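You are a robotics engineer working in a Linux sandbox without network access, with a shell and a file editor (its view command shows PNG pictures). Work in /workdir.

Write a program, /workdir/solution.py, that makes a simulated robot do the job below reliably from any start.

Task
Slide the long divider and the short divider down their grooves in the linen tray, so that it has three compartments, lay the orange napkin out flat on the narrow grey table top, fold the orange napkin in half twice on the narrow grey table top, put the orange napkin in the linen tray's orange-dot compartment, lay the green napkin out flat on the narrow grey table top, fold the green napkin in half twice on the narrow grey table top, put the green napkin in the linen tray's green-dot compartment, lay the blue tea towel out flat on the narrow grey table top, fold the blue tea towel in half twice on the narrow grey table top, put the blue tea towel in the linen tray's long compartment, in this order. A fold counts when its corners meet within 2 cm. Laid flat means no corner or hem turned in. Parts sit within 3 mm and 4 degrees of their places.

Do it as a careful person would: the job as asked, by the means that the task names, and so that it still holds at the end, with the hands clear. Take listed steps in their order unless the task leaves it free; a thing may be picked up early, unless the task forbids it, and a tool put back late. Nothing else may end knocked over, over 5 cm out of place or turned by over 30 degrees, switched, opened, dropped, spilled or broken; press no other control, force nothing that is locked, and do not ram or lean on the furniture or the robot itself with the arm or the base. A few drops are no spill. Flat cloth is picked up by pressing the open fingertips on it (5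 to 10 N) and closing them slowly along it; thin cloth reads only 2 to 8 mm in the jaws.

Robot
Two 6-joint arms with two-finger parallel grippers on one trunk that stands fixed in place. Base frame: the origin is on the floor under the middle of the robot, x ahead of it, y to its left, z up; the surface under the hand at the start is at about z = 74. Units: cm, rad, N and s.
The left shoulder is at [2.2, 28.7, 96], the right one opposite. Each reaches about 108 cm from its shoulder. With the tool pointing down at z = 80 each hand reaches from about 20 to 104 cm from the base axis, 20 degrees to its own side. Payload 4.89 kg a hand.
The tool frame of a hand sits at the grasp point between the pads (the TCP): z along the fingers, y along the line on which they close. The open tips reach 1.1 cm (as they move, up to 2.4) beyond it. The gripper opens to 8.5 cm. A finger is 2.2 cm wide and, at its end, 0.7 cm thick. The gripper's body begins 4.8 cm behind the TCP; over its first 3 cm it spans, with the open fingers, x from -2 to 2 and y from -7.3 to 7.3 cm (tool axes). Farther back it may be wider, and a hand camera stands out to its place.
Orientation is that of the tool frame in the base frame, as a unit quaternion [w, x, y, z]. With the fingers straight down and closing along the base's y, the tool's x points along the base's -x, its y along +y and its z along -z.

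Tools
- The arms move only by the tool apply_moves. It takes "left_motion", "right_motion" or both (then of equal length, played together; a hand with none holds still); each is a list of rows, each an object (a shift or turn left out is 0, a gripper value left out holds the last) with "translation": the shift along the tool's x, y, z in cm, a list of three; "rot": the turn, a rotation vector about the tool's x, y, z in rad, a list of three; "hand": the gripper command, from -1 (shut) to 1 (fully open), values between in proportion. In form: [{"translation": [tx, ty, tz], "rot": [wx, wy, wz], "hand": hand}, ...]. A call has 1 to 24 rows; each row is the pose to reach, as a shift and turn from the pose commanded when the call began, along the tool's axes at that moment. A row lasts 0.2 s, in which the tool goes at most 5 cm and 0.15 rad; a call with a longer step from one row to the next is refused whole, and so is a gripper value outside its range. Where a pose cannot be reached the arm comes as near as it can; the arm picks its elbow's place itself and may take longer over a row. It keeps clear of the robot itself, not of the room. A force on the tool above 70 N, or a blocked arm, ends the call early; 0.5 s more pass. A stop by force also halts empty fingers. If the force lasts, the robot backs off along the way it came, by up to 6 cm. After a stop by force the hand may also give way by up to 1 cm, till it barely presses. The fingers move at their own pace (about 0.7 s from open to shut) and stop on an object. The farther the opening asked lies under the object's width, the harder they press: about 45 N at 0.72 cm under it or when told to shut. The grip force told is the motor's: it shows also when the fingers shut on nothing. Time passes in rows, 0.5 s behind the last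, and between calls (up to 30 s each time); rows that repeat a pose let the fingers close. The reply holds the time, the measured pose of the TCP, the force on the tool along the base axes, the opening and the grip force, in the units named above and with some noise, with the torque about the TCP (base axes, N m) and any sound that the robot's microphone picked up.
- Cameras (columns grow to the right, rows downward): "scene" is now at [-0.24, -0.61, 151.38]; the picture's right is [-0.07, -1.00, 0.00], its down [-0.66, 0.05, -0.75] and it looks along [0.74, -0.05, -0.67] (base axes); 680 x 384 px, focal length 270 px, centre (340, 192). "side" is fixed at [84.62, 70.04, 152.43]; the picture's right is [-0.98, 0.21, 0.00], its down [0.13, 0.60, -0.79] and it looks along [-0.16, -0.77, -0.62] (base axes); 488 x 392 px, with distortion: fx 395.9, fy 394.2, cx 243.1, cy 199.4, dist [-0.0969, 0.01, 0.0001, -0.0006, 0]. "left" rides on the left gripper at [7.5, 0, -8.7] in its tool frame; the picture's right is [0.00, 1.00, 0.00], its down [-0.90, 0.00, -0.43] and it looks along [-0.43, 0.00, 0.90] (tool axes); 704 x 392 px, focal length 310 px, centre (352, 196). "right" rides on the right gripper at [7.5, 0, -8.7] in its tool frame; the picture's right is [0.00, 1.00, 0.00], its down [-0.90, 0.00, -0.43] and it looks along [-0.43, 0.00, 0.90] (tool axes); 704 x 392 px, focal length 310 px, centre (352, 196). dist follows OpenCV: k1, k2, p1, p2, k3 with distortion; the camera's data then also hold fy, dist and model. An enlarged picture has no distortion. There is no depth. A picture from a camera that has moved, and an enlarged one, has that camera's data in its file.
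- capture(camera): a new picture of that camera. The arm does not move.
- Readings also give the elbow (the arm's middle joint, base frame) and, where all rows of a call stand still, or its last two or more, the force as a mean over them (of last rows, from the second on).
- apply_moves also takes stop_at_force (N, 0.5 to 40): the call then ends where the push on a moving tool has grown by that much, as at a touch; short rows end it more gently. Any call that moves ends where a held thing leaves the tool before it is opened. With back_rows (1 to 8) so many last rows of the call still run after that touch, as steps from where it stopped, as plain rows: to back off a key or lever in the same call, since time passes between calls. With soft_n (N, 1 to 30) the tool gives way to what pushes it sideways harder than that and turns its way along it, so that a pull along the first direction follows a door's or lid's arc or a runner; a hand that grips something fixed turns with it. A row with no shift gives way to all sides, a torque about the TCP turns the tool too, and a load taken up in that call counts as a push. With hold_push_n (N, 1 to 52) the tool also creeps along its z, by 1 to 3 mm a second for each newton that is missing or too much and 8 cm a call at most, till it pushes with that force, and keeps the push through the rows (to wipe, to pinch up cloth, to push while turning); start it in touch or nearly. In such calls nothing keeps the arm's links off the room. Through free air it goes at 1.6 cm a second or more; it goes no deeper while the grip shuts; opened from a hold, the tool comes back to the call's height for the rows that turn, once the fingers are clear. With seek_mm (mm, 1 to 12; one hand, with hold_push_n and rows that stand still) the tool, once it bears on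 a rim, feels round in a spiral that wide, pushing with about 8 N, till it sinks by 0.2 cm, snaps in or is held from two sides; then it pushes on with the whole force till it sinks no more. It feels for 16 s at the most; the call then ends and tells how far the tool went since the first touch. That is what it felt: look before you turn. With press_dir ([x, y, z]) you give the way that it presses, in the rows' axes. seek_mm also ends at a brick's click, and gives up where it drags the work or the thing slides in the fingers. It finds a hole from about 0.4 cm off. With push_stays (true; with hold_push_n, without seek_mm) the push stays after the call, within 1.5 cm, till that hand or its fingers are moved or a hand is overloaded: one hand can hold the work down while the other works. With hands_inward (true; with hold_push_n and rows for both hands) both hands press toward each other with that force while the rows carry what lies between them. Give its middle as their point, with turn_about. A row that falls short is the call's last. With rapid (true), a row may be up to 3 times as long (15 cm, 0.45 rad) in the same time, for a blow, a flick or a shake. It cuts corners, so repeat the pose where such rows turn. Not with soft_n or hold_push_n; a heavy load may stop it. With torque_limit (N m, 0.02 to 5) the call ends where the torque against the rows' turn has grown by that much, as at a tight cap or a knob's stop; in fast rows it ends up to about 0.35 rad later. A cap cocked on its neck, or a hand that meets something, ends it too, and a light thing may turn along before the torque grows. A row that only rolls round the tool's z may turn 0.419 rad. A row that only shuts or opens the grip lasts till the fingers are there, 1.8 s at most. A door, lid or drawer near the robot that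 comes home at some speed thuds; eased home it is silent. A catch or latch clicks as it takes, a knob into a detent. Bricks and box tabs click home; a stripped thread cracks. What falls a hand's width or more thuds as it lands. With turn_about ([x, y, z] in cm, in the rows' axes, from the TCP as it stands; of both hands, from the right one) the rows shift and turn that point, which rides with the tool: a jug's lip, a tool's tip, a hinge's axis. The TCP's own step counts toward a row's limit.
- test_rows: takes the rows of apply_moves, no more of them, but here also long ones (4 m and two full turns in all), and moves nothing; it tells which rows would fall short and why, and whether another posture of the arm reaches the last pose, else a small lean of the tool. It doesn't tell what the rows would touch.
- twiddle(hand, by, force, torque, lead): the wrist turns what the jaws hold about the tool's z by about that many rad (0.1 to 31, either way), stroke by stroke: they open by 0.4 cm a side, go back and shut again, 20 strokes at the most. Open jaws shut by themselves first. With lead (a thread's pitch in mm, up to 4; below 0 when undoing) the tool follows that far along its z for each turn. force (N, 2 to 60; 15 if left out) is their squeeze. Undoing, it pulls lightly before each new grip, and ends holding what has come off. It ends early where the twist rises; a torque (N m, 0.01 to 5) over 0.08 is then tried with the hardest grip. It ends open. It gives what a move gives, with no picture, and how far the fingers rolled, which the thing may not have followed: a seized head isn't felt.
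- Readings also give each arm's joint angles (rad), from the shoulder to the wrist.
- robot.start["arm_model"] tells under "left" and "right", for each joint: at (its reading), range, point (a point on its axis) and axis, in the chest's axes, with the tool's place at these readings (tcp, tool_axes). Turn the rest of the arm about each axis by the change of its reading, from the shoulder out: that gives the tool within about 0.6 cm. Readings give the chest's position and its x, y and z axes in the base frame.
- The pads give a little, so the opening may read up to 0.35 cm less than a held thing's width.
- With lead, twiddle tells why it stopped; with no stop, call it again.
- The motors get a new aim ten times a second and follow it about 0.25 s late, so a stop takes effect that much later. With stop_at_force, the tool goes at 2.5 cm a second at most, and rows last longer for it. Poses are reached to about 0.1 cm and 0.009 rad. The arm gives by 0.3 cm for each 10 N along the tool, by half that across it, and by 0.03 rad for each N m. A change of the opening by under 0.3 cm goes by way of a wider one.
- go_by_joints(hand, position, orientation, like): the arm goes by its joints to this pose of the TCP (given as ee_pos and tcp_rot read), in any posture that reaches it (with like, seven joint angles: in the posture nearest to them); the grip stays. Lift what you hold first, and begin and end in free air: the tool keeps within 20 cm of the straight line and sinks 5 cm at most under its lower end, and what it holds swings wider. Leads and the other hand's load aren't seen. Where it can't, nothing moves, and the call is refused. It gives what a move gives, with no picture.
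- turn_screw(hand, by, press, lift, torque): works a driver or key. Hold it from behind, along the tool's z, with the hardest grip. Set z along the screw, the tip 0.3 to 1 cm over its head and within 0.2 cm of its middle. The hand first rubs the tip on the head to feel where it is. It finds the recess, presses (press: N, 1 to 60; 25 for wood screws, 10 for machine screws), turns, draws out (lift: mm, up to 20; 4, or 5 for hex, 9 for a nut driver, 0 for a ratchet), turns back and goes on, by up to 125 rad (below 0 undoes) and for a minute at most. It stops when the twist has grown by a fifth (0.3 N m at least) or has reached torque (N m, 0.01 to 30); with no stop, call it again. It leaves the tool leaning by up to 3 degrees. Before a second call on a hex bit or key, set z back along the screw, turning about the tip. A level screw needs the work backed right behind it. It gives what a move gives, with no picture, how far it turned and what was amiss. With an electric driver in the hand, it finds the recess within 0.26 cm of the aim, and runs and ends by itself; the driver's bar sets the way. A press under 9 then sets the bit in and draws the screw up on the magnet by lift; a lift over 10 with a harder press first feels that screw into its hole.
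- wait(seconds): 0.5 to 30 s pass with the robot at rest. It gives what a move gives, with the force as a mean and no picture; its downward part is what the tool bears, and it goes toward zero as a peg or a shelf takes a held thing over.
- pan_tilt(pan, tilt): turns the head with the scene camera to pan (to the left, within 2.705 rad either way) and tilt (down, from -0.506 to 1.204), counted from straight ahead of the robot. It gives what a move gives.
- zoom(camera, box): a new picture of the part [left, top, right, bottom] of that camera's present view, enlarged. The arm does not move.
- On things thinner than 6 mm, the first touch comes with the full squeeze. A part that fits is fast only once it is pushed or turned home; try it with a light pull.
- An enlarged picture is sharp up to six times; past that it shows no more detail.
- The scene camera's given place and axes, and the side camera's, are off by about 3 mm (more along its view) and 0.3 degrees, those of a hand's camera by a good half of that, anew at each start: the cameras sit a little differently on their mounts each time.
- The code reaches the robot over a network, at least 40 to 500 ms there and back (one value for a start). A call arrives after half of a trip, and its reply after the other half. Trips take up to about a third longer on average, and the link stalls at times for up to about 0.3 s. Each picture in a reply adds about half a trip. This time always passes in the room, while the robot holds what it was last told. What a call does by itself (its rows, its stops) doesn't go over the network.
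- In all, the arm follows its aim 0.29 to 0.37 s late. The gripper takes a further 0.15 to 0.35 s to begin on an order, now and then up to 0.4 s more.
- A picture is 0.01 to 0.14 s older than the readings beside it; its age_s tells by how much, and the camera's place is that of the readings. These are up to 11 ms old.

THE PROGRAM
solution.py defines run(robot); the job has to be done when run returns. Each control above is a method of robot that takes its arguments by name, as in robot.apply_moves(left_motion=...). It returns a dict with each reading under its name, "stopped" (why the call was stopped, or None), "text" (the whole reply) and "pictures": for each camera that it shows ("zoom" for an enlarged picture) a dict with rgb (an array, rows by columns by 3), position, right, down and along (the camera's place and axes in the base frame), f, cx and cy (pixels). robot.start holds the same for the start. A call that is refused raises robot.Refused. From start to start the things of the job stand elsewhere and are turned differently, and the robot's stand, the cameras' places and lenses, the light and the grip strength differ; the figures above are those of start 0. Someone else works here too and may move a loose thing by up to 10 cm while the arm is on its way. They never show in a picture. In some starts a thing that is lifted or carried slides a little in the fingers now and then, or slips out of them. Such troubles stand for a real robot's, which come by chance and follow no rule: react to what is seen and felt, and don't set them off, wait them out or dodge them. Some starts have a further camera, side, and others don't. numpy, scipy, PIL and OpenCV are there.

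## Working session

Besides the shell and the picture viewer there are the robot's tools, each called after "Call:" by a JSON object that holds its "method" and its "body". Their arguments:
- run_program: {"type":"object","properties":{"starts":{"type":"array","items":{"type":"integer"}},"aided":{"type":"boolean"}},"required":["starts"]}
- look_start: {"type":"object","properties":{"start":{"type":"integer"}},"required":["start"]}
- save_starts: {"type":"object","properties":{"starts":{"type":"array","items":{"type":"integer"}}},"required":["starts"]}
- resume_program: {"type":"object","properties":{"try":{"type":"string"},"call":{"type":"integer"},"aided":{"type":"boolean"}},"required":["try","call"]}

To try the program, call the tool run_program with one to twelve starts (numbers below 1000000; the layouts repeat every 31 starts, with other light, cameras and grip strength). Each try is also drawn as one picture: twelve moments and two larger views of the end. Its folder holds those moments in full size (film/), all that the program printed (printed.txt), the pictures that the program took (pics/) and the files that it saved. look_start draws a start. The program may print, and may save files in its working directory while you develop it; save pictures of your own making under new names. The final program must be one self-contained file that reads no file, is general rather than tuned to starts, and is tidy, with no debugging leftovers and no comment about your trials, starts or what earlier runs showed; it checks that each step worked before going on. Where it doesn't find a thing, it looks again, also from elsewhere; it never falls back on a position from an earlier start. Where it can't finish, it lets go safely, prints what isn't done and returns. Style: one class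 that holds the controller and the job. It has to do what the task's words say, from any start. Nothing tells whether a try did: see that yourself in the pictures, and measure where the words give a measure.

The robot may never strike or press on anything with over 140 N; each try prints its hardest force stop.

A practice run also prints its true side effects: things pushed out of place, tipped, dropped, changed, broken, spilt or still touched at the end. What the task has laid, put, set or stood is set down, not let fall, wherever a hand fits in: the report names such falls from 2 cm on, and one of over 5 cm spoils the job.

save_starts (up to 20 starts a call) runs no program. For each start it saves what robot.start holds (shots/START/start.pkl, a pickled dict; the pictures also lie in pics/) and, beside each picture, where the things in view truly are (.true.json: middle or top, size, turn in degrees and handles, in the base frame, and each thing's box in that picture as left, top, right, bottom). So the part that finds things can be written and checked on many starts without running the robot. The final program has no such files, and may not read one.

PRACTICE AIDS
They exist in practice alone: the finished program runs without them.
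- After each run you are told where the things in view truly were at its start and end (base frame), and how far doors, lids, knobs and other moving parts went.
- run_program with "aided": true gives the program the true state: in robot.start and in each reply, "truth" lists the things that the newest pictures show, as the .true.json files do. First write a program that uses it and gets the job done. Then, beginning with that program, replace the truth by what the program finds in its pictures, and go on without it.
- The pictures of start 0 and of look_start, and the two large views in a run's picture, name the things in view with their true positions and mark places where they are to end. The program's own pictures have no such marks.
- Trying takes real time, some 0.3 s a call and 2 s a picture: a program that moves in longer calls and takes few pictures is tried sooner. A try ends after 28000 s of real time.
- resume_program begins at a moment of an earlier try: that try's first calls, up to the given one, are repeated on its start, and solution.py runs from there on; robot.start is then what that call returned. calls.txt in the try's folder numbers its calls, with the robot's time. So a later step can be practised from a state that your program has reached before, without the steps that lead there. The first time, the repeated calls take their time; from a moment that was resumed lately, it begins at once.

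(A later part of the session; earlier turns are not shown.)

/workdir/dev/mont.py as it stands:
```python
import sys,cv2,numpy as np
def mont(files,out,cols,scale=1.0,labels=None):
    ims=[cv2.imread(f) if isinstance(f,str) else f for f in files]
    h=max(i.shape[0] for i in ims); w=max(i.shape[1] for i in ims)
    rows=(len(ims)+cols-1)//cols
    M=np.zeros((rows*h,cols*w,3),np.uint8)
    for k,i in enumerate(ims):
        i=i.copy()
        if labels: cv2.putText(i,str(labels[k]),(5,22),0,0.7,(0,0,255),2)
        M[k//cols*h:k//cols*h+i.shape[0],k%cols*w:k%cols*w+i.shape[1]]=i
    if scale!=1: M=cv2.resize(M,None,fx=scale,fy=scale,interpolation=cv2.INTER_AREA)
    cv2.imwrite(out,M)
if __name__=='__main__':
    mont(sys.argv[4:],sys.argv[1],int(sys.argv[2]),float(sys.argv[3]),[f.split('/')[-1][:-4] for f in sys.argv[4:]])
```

View /workdir/dev/m1.png

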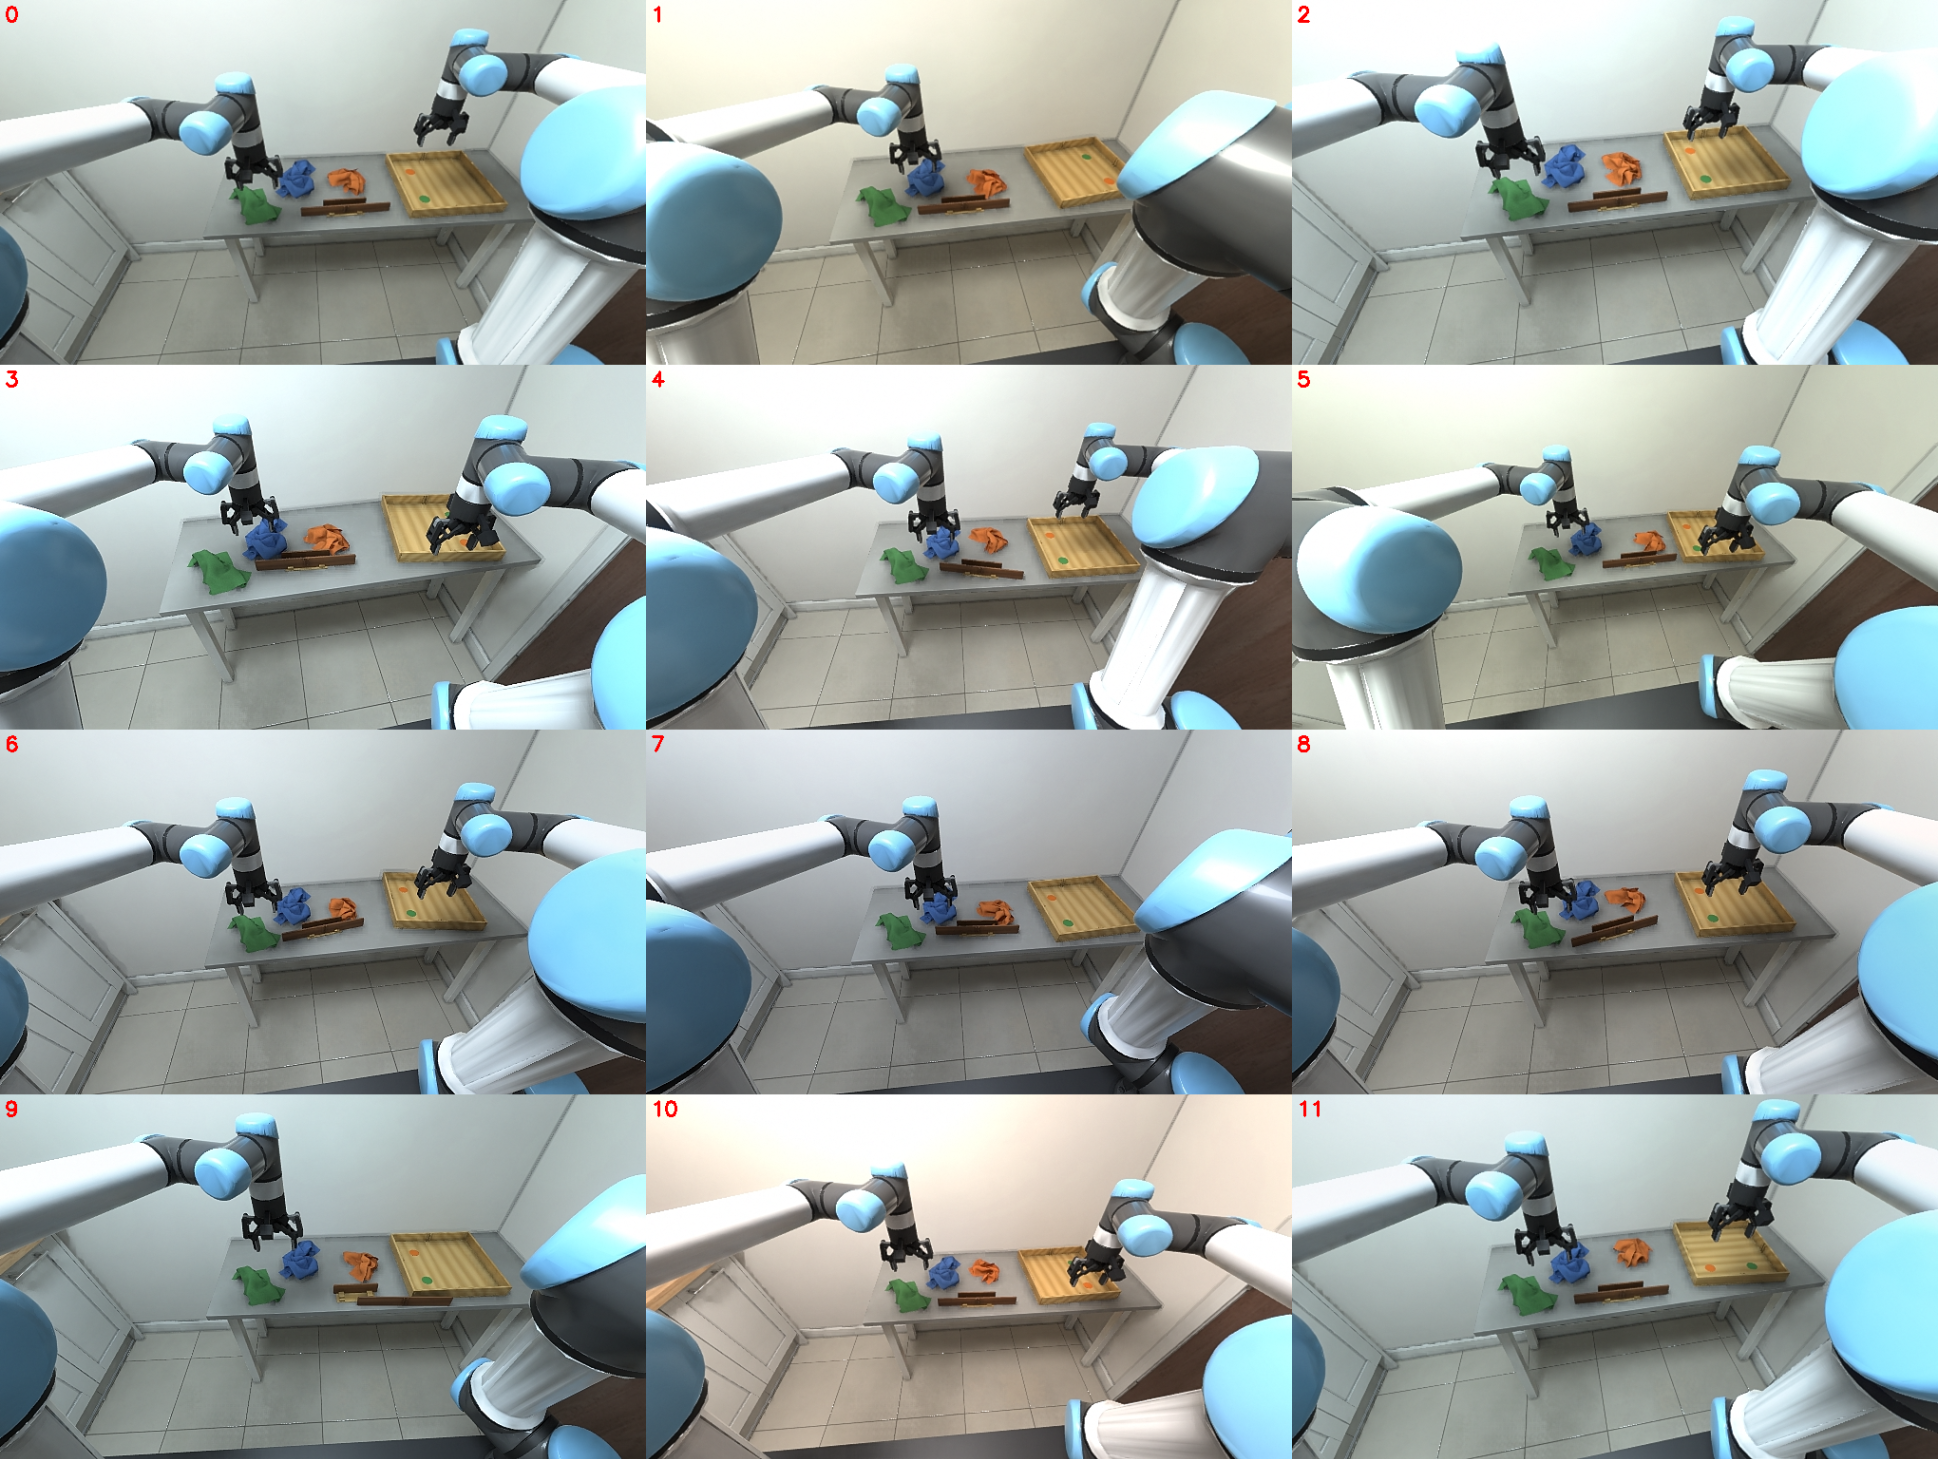

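```bash
cd /workdir; python3 -c "
import sys; sys.path.insert(0,'dev')
from mont import *
a=cv2.imread('shots/0/pics/000_right.png'); b=cv2.imread('shots/0/pics/000_left.png')
mont([cv2.resize(a,None,fx=2.5,fy=2.5,interpolation=cv2.INTER_CUBIC),cv2.resize(b,None,fx=2.5,fy=2.5,interpolation=cv2.INTER_CUBIC)],'dev/m1.png',1)
mont([f'shots/{s}/pics/000_side.png' for s in range(12)],'dev/m2.png',4,1,list(range(12)))
"
```

```text
(no output)
```

View /workdir/dev/m1.png

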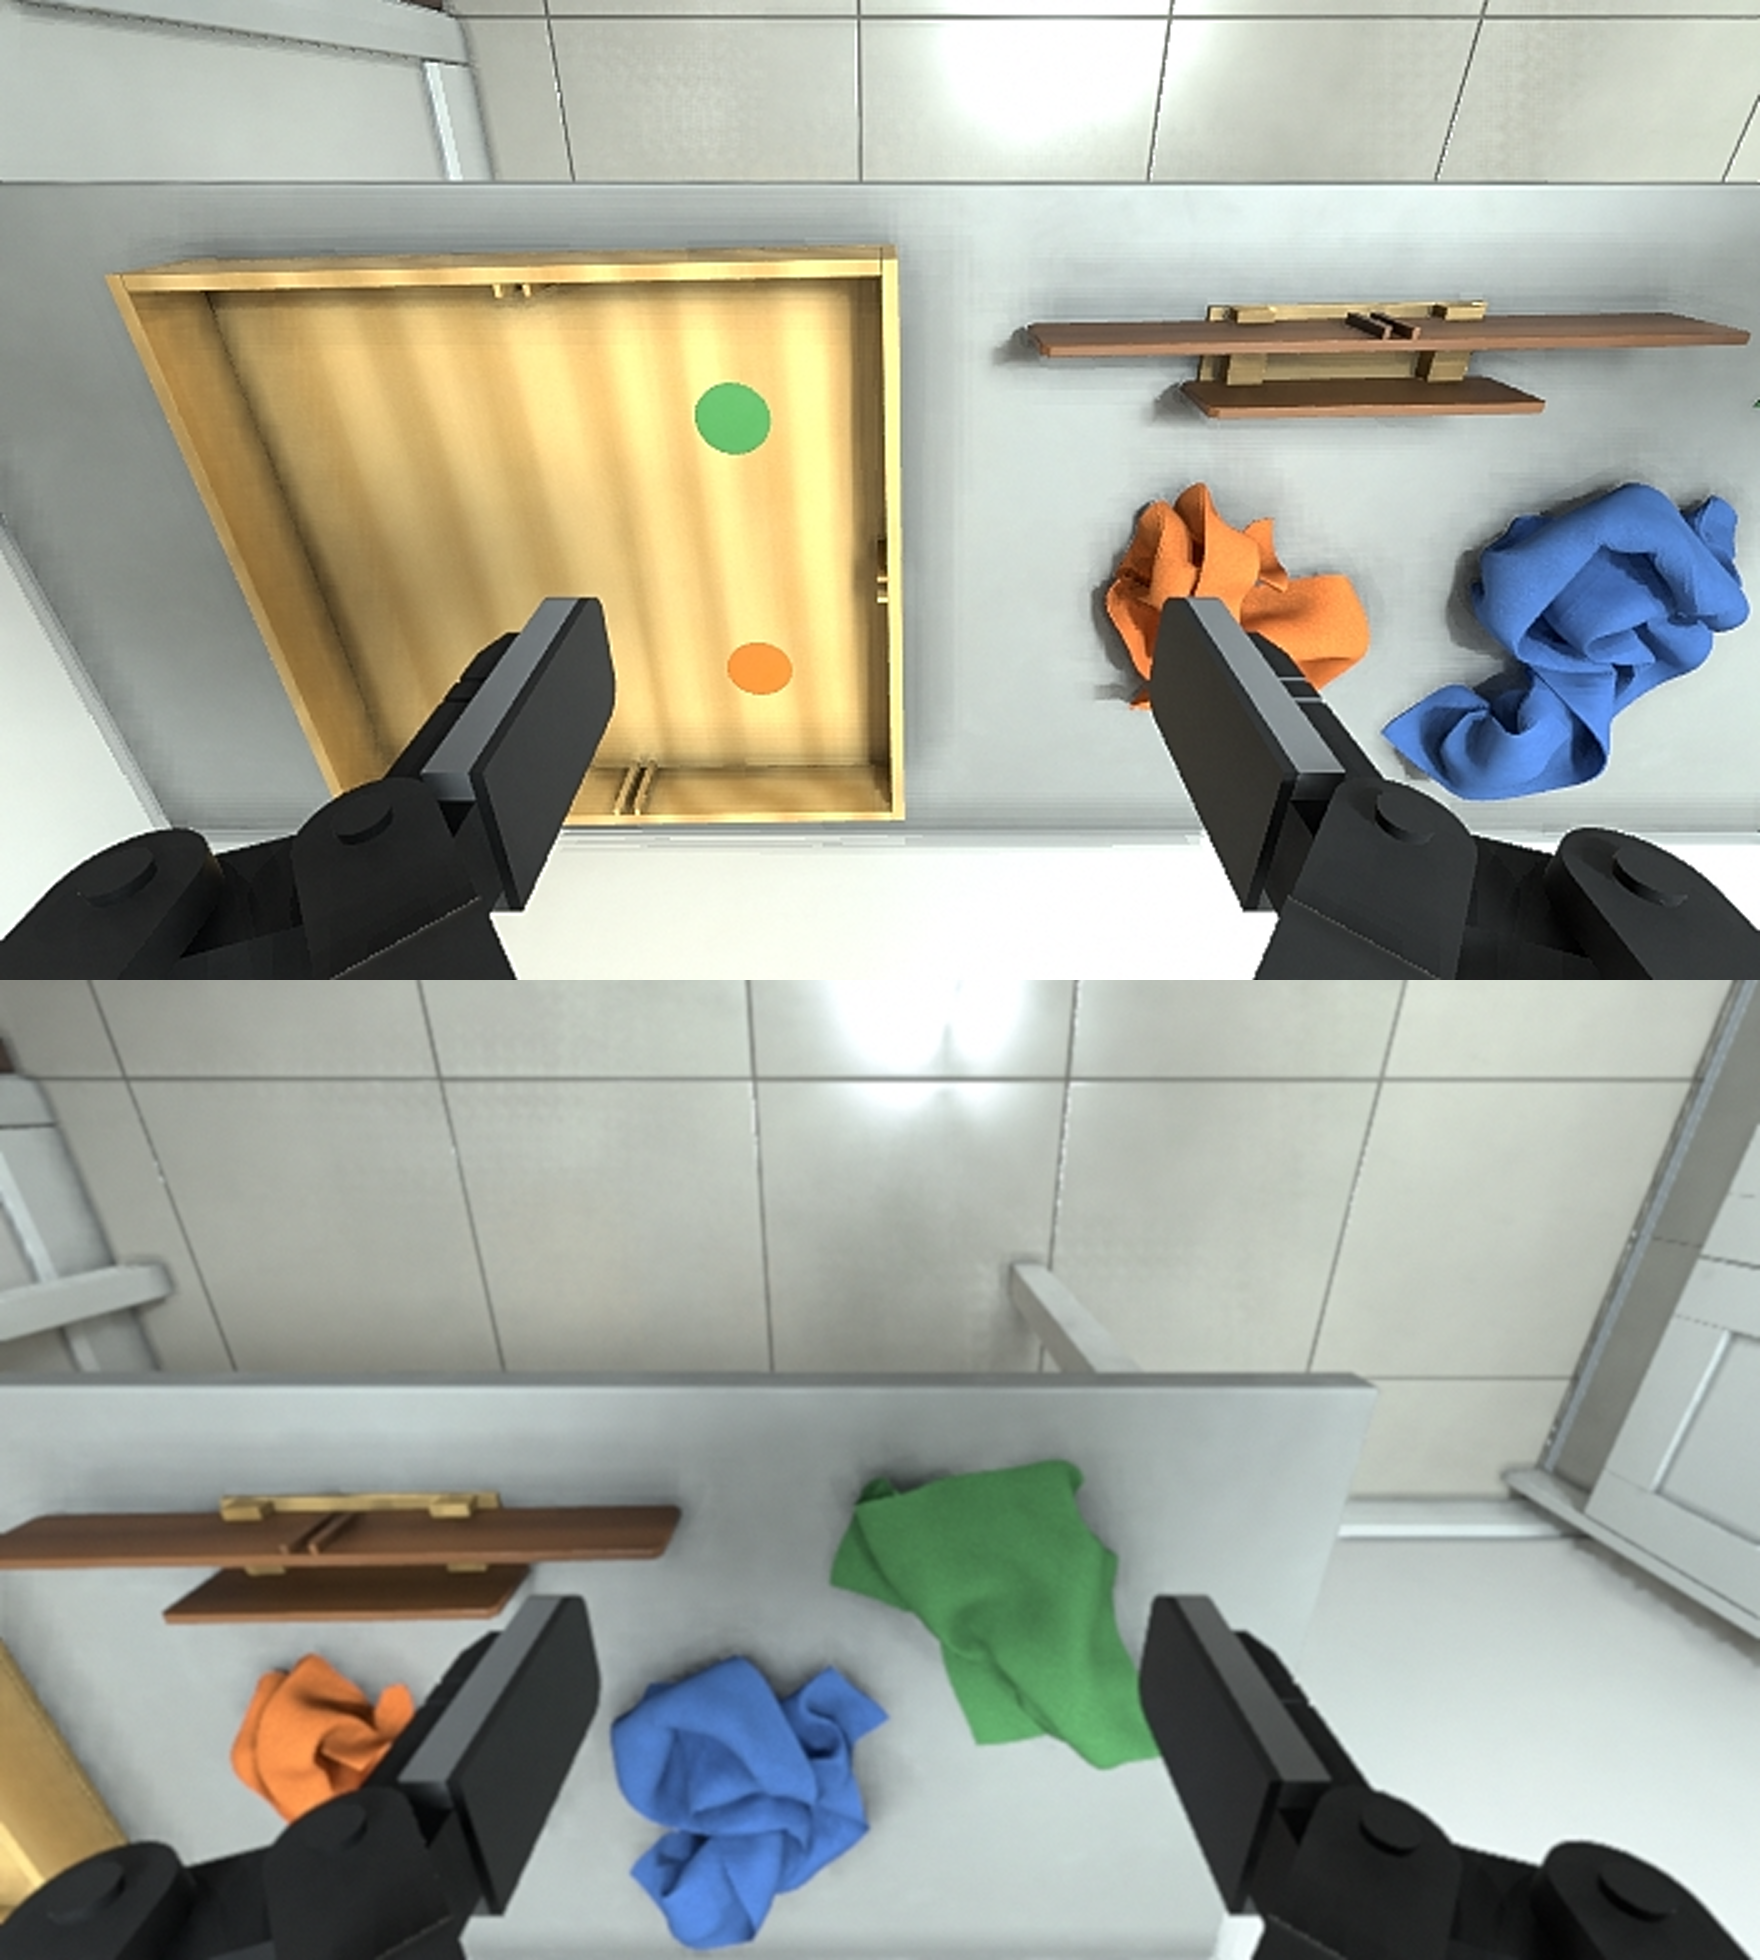

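View /workdir/dev/m2.png

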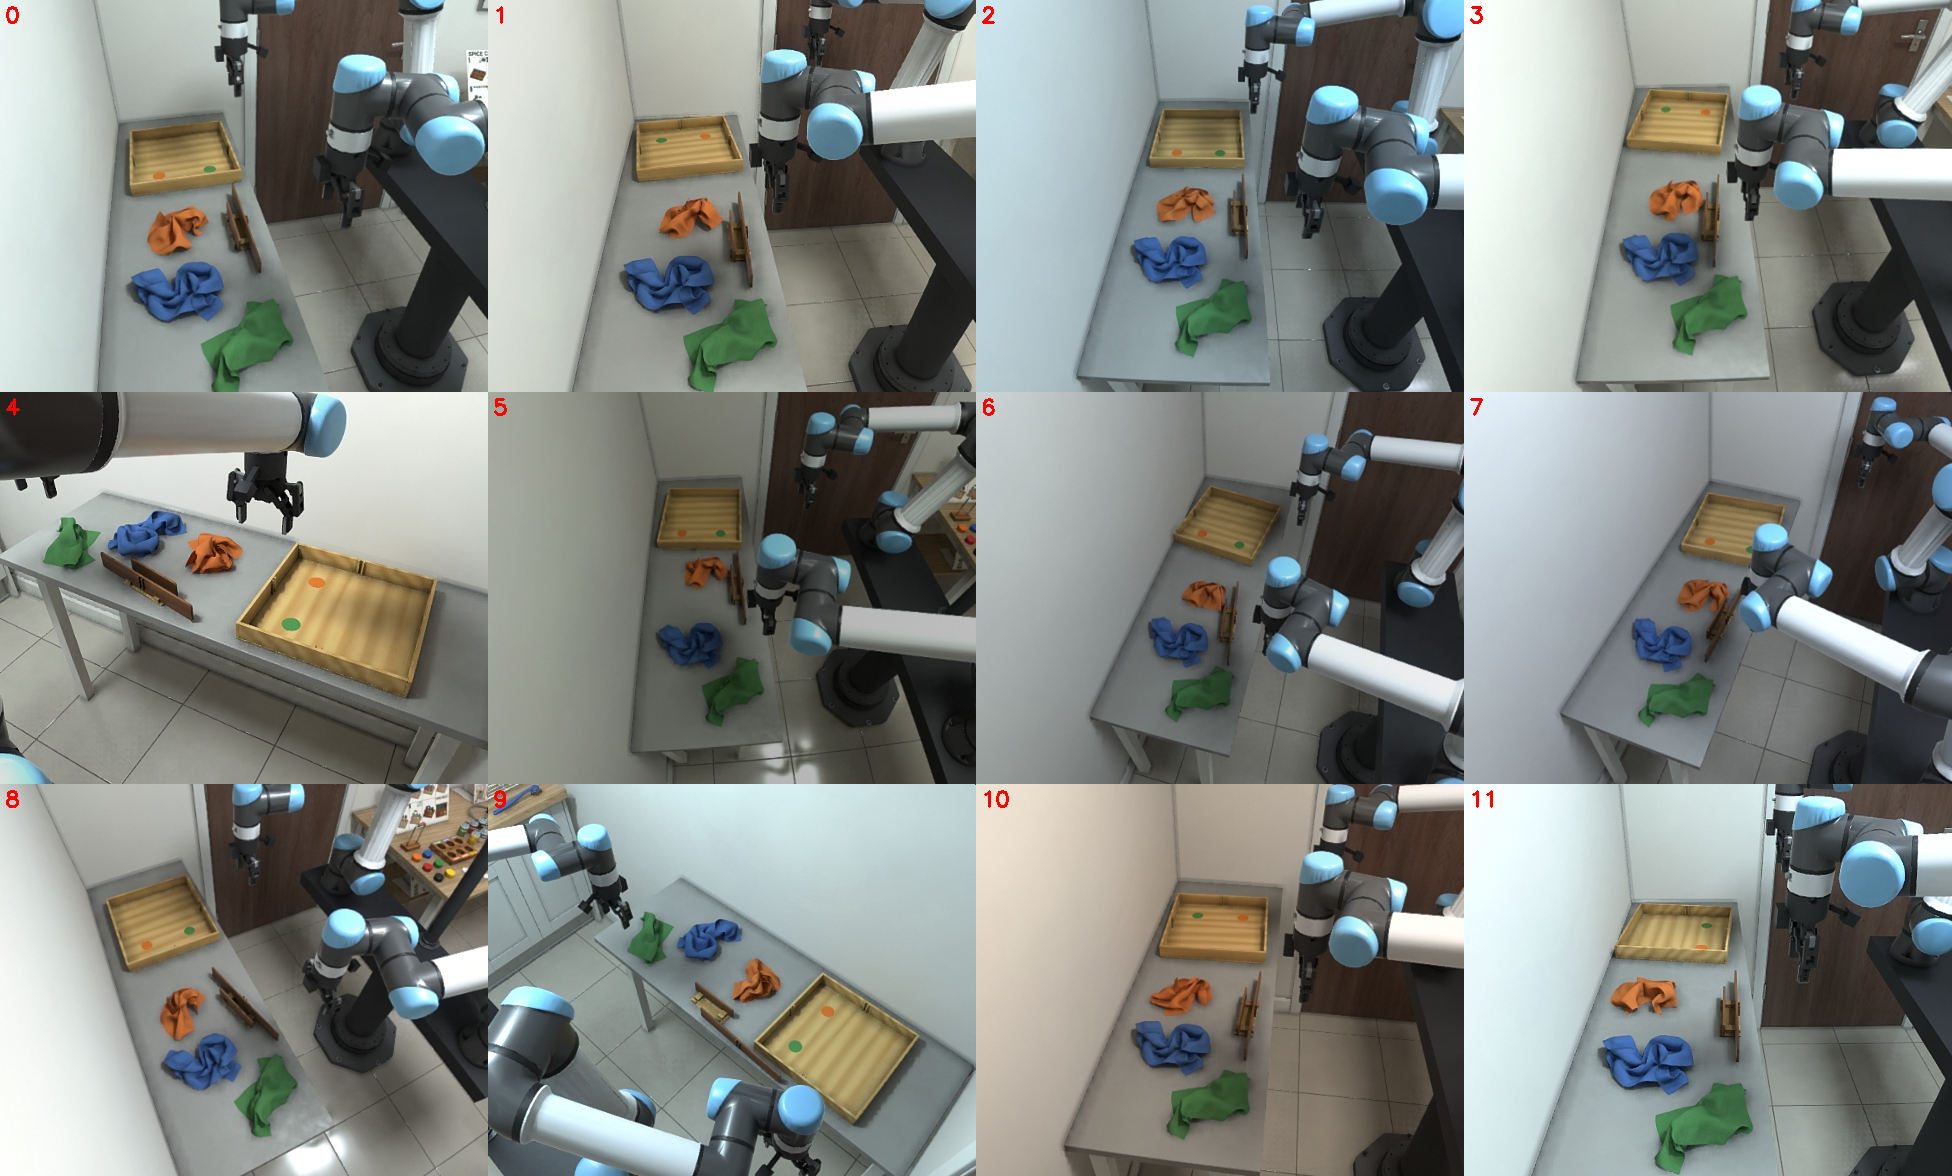

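```bash
cd /workdir; mkdir -p src; cat > src/base0.py <<'E'
import time, pickle
import cv2
import numpy as np
from scipy.spatial.transform import Rotation as Rot

HANDS=('left','right')
def rot(axis,a):
    return Rot.from_rotvec(np.asarray(axis,float)/np.linalg.norm(axis)*a).as_matrix()
DOWN=np.diag([-1.,1.,-1.])
def down(yaw=0.,tilt=0.,toward=0.):
    """tool down, turned by yaw, fingers leaning by tilt toward azimuth"""
    return rot([np.sin(toward),-np.cos(toward),0],tilt)@rot([0,0,1],yaw)@DOWN

class Base:
    def __init__(self,robot):
        self.robot=robot; self.now=robot.start
        self.grip={h:self.now[h+'_finger_gap']/4.25-1 for h in HANDS}
        self.log=[]; self.t0=time.time()
    def pose(self,h):
        w,x,y,z=self.now[h+'_tcp_rot']
        return np.array(self.now[h+'_ee_pos'],float),Rot.from_quat([x,y,z,w]).as_matrix()
    def call(self,name,**kw):
        t=time.time()
        r=getattr(self.robot,name)(**kw)
        if 'left_ee_pos' in r: self.now=r
        self.last=r
        print(f'[{name}] real {time.time()-t:.1f} clock',r.get('clock'),'stopped',r.get('stopped'),list(r.get('pictures',{})),flush=True)
        return r
    def play(self,paths,**opt):
        n=max(len(p) for p in paths.values())
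        for a in range(0,n,24):
            kw={}
            for h,path in paths.items():
                p0,R0=self.pose(h); rows=[]
                for k in range(a,min(n,a+24)):
                    p,R,g=path[min(k,len(path)-1)]
                    row={'translation':(R0.T@(p-p0)).tolist(),'rot':Rot.from_matrix(R0.T@R).as_rotvec().tolist()}
                    if g is not None: row['hand']=float(np.clip(g/4.25-1,-1,1))
                    rows.append(row)
                kw[h+'_motion']=rows
            r=self.call('apply_moves',**kw,**opt)
            if r['stopped']: break
        return r
    def move(self,step=4.0,turn=0.13,hold=0,opt={},**goals):
        """goals: hand=[(p,R,gap),...] same count"""
        goals={h:(g if isinstance(g,list) else [g]) for h,g in goals.items()}
        cur={h:self.pose(h) for h in goals}
        paths={h:[] for h in goals}
        for i in range(max(len(g) for g in goals.values())):
            seg={}; n=1
            for h,g in goals.items():
                p,R,gap=(tuple(g[min(i,len(g)-1)])+(None,None))[:3]
                p=cur[h][0] if p is None else np.array(p,float); R=cur[h][1] if R is None else R
                w=Rot.from_matrix(cur[h][1].T@R).as_rotvec()
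                n=max(n,int(np.ceil(np.linalg.norm(p-cur[h][0])/step)),int(np.ceil(np.linalg.norm(w)/turn)))
                seg[h]=(p,R,gap,w)
            for h,(p,R,gap,w) in seg.items():
                for k in range(1,n+1):
                    paths[h].append((cur[h][0]+(p-cur[h][0])*k/n,cur[h][1]@Rot.from_rotvec(w*k/n).as_matrix(),gap))
                cur[h]=(p,R)
        for h in paths: paths[h]+= [paths[h][-1]]*hold
        return self.play(paths,**opt)
    def truth(self,name):
        for t in self.now.get('truth',[]):
            if t['name']==name: return t
    def show(self,h):
        n=self.now
        print(h,n[h+'_ee_pos'],'F',n[h+'_contact_force'],'gap',n[h+'_finger_gap'],'gf',n[h+'_grip_force'],flush=True)
E
cat > src/e1.py <<'E'
def run(robot):
    b=Base(robot)
    print([k for k in robot.start]); print(dir(robot))
    t=[t for t in robot.start['truth'] if t['name']=='orange napkin'][0]
    c=np.array(t['centre'])
    r=b.call('wait',seconds=2)
    print(r['text'])
    r=b.move(right=([c[0],c[1],92],down(0),6.0))
    print(r['text']); print(r.keys())
    r=b.call('capture',camera='right'); print(r['text']); print(r.keys())
    r=b.move(right=([c[0],c[1],81],down(0),6.0))
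    r=b.move(right=([c[0],c[1],74],down(0),6.0),step=0.5,opt=dict(stop_at_force=5))
    print(r['text'])
    r=b.move(right=(None,None,0),hold=4)
    print(r['text'])
    b.call('capture',camera='right')
    r=b.move(right=[([c[0],c[1],100],None),([75,-10,115],None)])
    print(r['text'])
    r=b.call('wait',seconds=2)
    print(r['text'])
    r=b.call('capture',camera='scene'); print(r.get('truth'))
    r=b.call('zoom',camera='scene',box=[250,60,450,220]); print(r['text']); print(r['pictures']['zoom']['rgb'].shape)
    r=b.call('capture',camera='side')
    r=b.call('test_rows',right_motion=[{'translation':[-40,0,0]}]); print(r)
E
cat src/base0.py src/e1.py > solution.py
```

```text
(no output)
```

Call:
{"method": "run_program", "body": {"starts": [0], "aided": true}}

```text
start 0: the program ran to its end; ended at 26 s after 13 calls; force stops 0; side effects: orange napkin is still touched; picture: runs/003_start0/film.png
truly, at the start (base frame, cm): linen tray middle [81.7, -57.0, 76.5], turned -89.0 degrees; long divider middle [66.7, -13.8, 76.9], turned 1.0 degrees; short divider middle [70.4, -13.7, 76.9], turned 1.0 degrees; orange napkin middle [85.6, -17.9, 76.0]; narrow grey table top top [83.3, -27.0, 74.0], turned -90.0 degrees; linen tray's orange-dot compartment top [90.5, -47.4, 74.6], turned -89.0 degrees; green napkin middle [74.5, 22.8, 75.8]; linen tray's green-dot compartment top [72.6, -47.7, 74.6], turned -89.0 degrees; blue tea towel middle [88.2, 5.3, 76.0]; linen tray's long compartment top [81.9, -66.1, 74.6], turned -89.0 degrees; divider stand middle [68.7, -13.7, 74.8], turned 1.0 degrees
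truly, at the end (base frame, cm): linen tray middle [81.7, -57.0, 76.5], turned -89.0 degrees; long divider middle [66.7, -13.8, 76.9], turned 1.0 degrees; short divider middle [70.4, -13.7, 76.9], turned 1.0 degrees; orange napkin middle [75.1, -9.4, 107.8]; narrow grey table top top [83.3, -27.0, 74.0], turned -90.0 degrees; linen tray's orange-dot compartment top [90.5, -47.4, 74.6], turned -89.0 degrees; green napkin middle [74.5, 22.8, 75.8]; linen tray's green-dot compartment top [72.6, -47.7, 74.6], turned -89.0 degrees; blue tea towel middle [88.2, 5.3, 76.0]; linen tray's long compartment top [81.9, -66.1, 74.6], turned -89.0 degrees; divider stand middle [68.7, -13.7, 74.8], turned 1.0 degrees
.3], 'yaw': -89.0}, {'name': 'blue tea towel', 'centre': [88.2, 5.3, 76.0], 'corners': [[78.4, 12.4, 74.9], [78.5, 0.8, 77.1], [96.5, -3.5, 74.1], [93.7, 11.6, 74.8]], 'top_z': 79.9}, {'name': "linen tray's long compartment", 'top': [81.9, -66.1, 74.6], 'size': [18.3, 35.2], 'yaw': -89.0}, {'name': 'divider stand', 'centre': [68.7, -13.7, 74.8], 'size': [5.4, 15.0, 1.7], 'yaw': 1.0, 'tilt': 0, 'foot_top_z': [74.0, 75.7]}]
[zoom] real 2.3 clock None stopped None ['zoom']
2.40 times; it has an f, cx and cy of its own
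(384, 680, 3)
[capture] real 2.5 clock None stopped None ['side']
[test_rows] real 1.5 clock None stopped None []
{'stopped': None, 'text': 'right hand would fall short: row 1 (row 1: joint 3 at its end (1 is at the shoulder); short by 34.8 cm and 0.0 rad; no clear posture reaches the last pose from here)', 'right hand would fall short': 'row 1 (row 1: joint 3 at its end (1 is at the shoulder); short by 34.8 cm and 0.0 rad; no clear posture reaches the last pose from here)', 'truth': [{'name': 'linen tray', 'centre': [81.7, -57.0, 76.5], 'size': [38.0, 36.8, 5.0], 'yaw': -89.0, 'tilt': 0, 'foot_top_z': [74.0, 79.0]}, {'name': 'long divider', 'centre': [66.7, -13.8, 76.9], 'size': [1.2, 35.0, 4.8], 'yaw': 1.0, 'tilt': 0, 'foot_top_z': [74.5, 79.3]}, {'name': 'short divider', 'centre': [70.4, -13.7, 76.9], 'size': [0.6, 17.3, 4.8], 'yaw': 1.0, 'tilt': 0, 'foot_top_z': [74.5, 79.3]}, {'name': 'orange napkin', 'centre': [75.1, -9.4, 107.8], 'corners': [[69.8, -2.6, 110.7], [67.4, -10.7, 100.8], [80.7, -13.9, 103.0], [83.9, -6.2, 103.3]], 'top_z': 117.3}, {'name': 'narrow grey table top', 'top': [83.3, -27.0, 74.0], 'size': [132.0, 44.6], 'yaw': -90.0}, {'name': "linen tray's orange-dot compartment", 'top': [90.5, -47.4, 74.6], 'size': [17.5, 17.3], 'yaw': -89.0}, {'name': 'green napkin', 'centre': [74.5, 22.8, 75.8], 'corners': [[78.6, 34.3, 74.1], [64.0, 24.1, 74.1], [72.0, 11.4, 74.1], [84.4, 20.6, 74.1]], 'top_z': 80.1}, {'name': "linen tray's green-dot compartment", 'top': [72.6, -47.7, 74.6], 'size': [17.5, 17.3], 'yaw': -89.0}, {'name': 'blue tea towel', 'centre': [88.2, 5.3, 76.0], 'corners': [[78.4, 12.4, 74.9], [78.5, 0.8, 77.1], [96.5, -3.5, 74.1], [93.7, 11.6, 74.8]], 'top_z': 79.9}, {'name': "linen tray's long compartment", 'top': [81.9, -66.1, 74.6], 'size': [18.3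, 35.2], 'yaw': -89.0}, {'name': 'divider stand', 'centre': [68.7, -13.7, 74.8], 'size': [5.4, 15.0, 1.7], 'yaw': 1.0, 'tilt': 0, 'foot_top_z': [74.0, 75.7]}], 'pictures': {}}
```

```bash
cd /workdir; ls -R runs/003_start0; cut -c1-330 runs/003_start0/printed.txt | grep -v -E "joint|elbow|chest|left_|moment|head"; cat runs/003_start0/calls.txt | cut -c1-200
```

```text
runs/003_start0:
calls.txt
film
film.png
pics
printed.txt
solution.py

runs/003_start0/film:
00_0s.png
01_6s.png
02_6s.png
03_12s.png
04_12s.png
05_19s.png
06_19s.png
07_25s.png
08_25s.png
09_25s.png
10_25s.png
11_26s.png

runs/003_start0/pics:
000_left.json
000_left.png
000_right.json
000_right.png
000_scene.json
000_scene.png
000_side.json
000_side.png
004_right.json
004_right.png
010_right.json
010_right.png
014_scene.json
014_scene.png
015_zoom.json
015_zoom.png
016_side.json
016_side.png
['Refused', '__class__', '__delattr__', '__dict__', '__dir__', '__doc__', '__eq__', '__firstlineno__', '__format__', '__ge__', '__getattr__', '__getattribute__', '__getstate__', '__gt__', '__hash__', '__init__', '__init_subclass__', '__le__', '__lt__', '__module__', '__ne__', '__new__', '__reduce__', '__reduce_ex__', '__repr__',
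[wait] real 2.0 clock 2.6 stopped None []
clock: 2.6
right_ee_pos: [64.52, -39.18, 108.0]
right_tcp_rot: [0.0, 0.0, 1.0, -0.001]
right_contact_force: [-0.3, 0.9, -0.5]
right_mean force: [0.1, -0.05, -0.04]
right_finger_gap: 8.5
right_grip_force: 0.1
[apply_moves] real 3.1 clock 6.2 stopped None []
clock: 6.2
right_ee_pos: [85.5, -17.94, 92.01]
right_tcp_rot: [0.0, 0.0, 1.0, -0.001]
right_contact_force: [0.0, 0.3, 0.9]
right_finger_gap: 6.06
right_grip_force: 0.1
[capture] real 1.3 clock None stopped None ['right']
taken
dict_keys(['stopped', 'text', 'taken', 'truth', 'pictures'])
[apply_moves] real 2.5 clock 8.8 stopped None []
[apply_moves] real 10.1 clock 12.1 stopped stopped in row 13 (right hand): the force on the tool changed by as much as was asked; the commanded pose now lies on the row's line, as far along as the tool got []
clock: 12.1
right_ee_pos: [85.8, -17.94, 76.11]
right_tcp_rot: [0.001, 0.0, 1.0, -0.003]
right_contact_force: [-0.5, 0.4, 1.7]
right_finger_gap: 6.06
right_grip_force: 0.3
stopped in row 13 (right hand): the force on the tool changed by as much as was asked; the commanded pose now lies on the row's line, as far along as the tool got
[apply_moves] real 32.4 clock 18.7 stopped None []
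clock: 18.7
right_ee_pos: [85.8, -17.94, 76.6]
right_tcp_rot: [0.003, 0.0, 1.0, 0.001]
right_contact_force: [0.0, -1.3, 9.4]
right_mean force: [0.3, -0.97, 8.91]
right_finger_gap: 0.32
right_grip_force: 10.2
[capture] real 2.0 clock None stopped None ['right']
[apply_moves] real 17.4 clock 22.0 stopped None []
clock: 22.0
right_ee_pos: [75.15, -10.06, 114.56]
right_tcp_rot: [0.002, 0.0, 1.0, 0.001]
right_contact_force: [0.7, -0.2, -0.3]
right_finger_gap: 0.32
right_grip_force: 9.8
[wait] real 12.7 clock 24.6 stopped None []
clock: 24.6
right_ee_pos: [75.14, -10.05, 114.59]
right_tcp_rot: [0.001, 0.0, 1.0, 0.001]
right_contact_force: [-0.2, 0.9, -0.9]
right_mean force: [0.08, 0.0, -0.25]
right_finger_gap: 0.32
right_grip_force: 10.1
[capture] real 2.6 clock None stopped None ['scene']
[{'name': 'linen tray', 'centre': [81.7, -57.0, 76.5], 'size': [38.0, 36.8, 5.0], 'yaw': -89.0, 'tilt': 0, 'foot_top_z': [74.0, 79.0]}, {'name': 'long divider', 'centre': [66.7, -13.8, 76.9], 'size': [1.2, 35.0, 4.8], 'yaw': 1.0, 'tilt': 0, 'foot_top_z': [74.5, 79.3]}, {'name': 'short divider', 'centre': [70.4, -13.7, 76.9], 'si
[zoom] real 2.3 clock None stopped None ['zoom']
2.40 times; it has an f, cx and cy of its own
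(384, 680, 3)
[capture] real 2.5 clock None stopped None ['side']
[test_rows] real 1.5 clock None stopped None []
1 2.6 s wait
2 6.2 s apply_moves
3 6.3 s capture
4 8.8 s apply_moves
5 12.1 s apply_moves
6 18.7 s apply_moves
7 18.9 s capture
8 22.0 s apply_moves
9 24.6 s wait
10 24.8 s capture
11 25.1 s zoom
12 25.4 s capture
13 25.6 s test_rows
```

View /workdir/runs/003_start0/film.png

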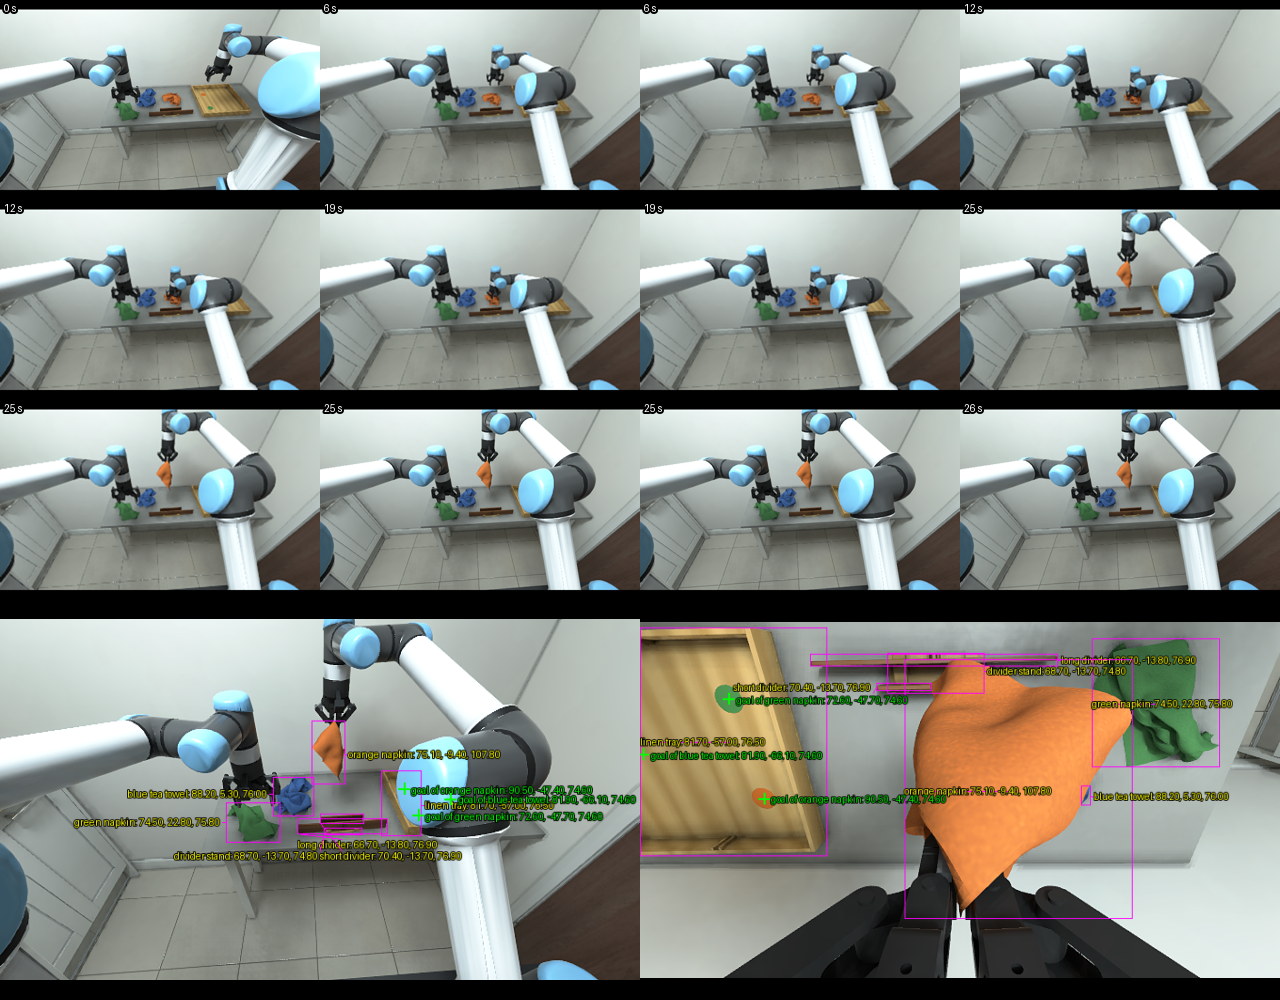

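View /workdir/dev/m1.png

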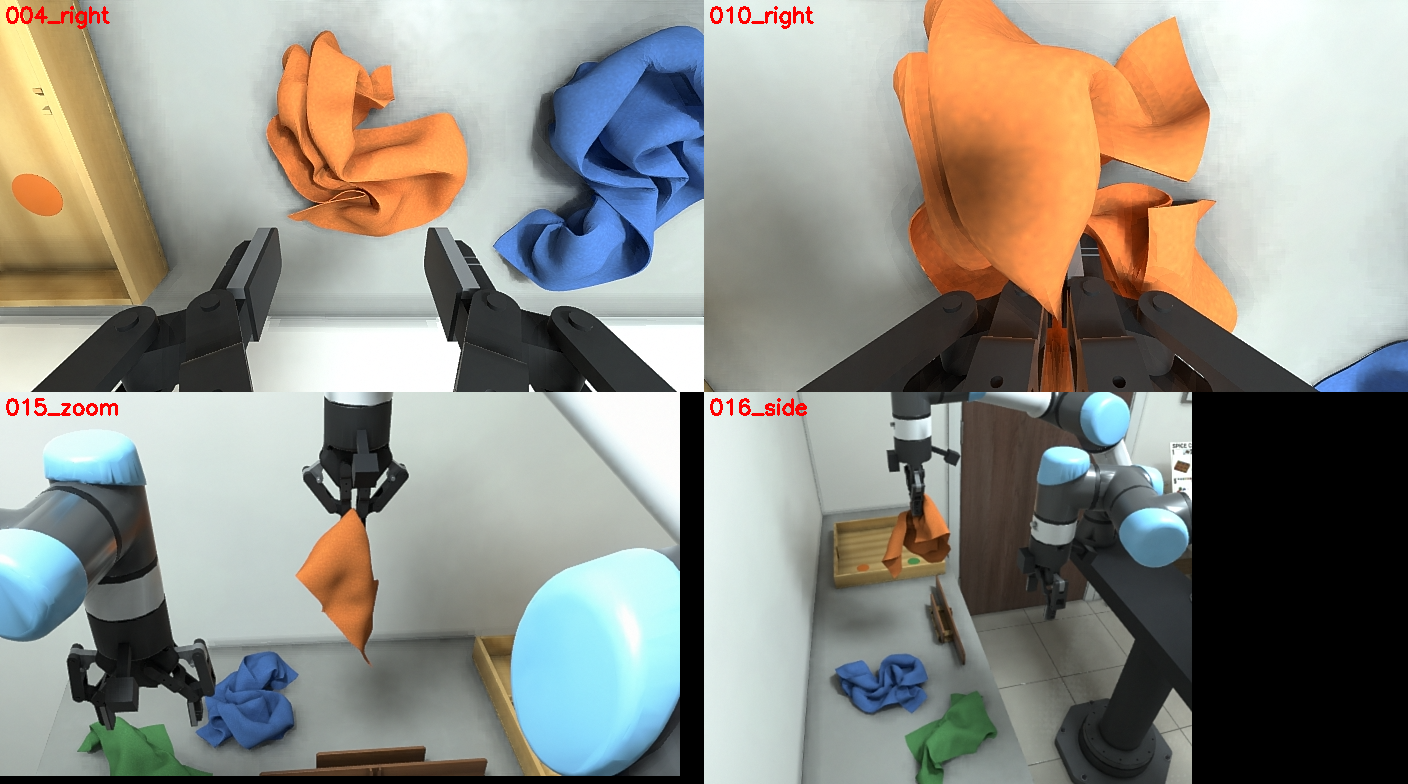

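```bash
cd /workdir; cat > src/e2.py <<'E'
def run(robot):
    b=Base(robot)
    print('abs start',time.time())
    T={t['name']:t for t in robot.start['truth']}
    c=np.array(T['linen tray']['centre']); s=np.array(T['divider stand']['centre'])
    b.move(right=([c[0]-8,c[1],110],down(0,0.44,np.pi),8.5),left=([55,30,105],down(0),8.5))
    b.call('capture',camera='right')
    b.move(right=([c[0],c[1],95],down(0),8.5))
    b.call('capture',camera='right')
    b.call('zoom',camera='right',box=[282,0,422,78])
    b.move(right=([s[0]+3,s[1],90],down(0),8.5))
    b.call('capture',camera='right')
    b.call('zoom',camera='right',box=[282,90,422,168])
    b.call('capture',camera='scene')
    g=[t for t in b.last['truth'] if t['name']=='green napkin'][0]
    k=np.array(max(g['corners'],key=lambda p:p[1]))
    d=np.array(g['centre'])-k; d[2]=0; d/=np.linalg.norm(d)
    p=k+d*2.0
    yaw=np.arctan2(d[1],d[0])
    yaw=(yaw+np.pi/2)%np.pi-np.pi/2
    b.move(left=([p[0],p[1],85],down(yaw),4.0),right=([55,-30,105],down(0),8.5))
    b.call('capture',camera='left')
    b.move(left=([p[0],p[1],77.2],down(yaw),4.0))
    b.move(left=([p[0],p[1],75],down(yaw),4.0),step=0.5,opt=dict(stop_at_force=4)); b.show('left')
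    b.move(left=(None,None,0),hold=3,opt=dict(hold_push_n=6)); b.show('left')
    b.call('capture',camera='left')
    b.move(left=[([p[0],p[1],100],None),([72,15,122],down(0))]); b.show('left')
    r=b.call('capture',camera='scene')
    print([t for t in r['truth'] if t['name']=='green napkin'])
    r=b.call('zoom',camera='scene',box=[150,40,400,220])
    r=b.call('capture',camera='side')
    print('abs end',time.time())
E
cat src/base0.py src/e2.py > solution.py
```

```text
(no output)
```

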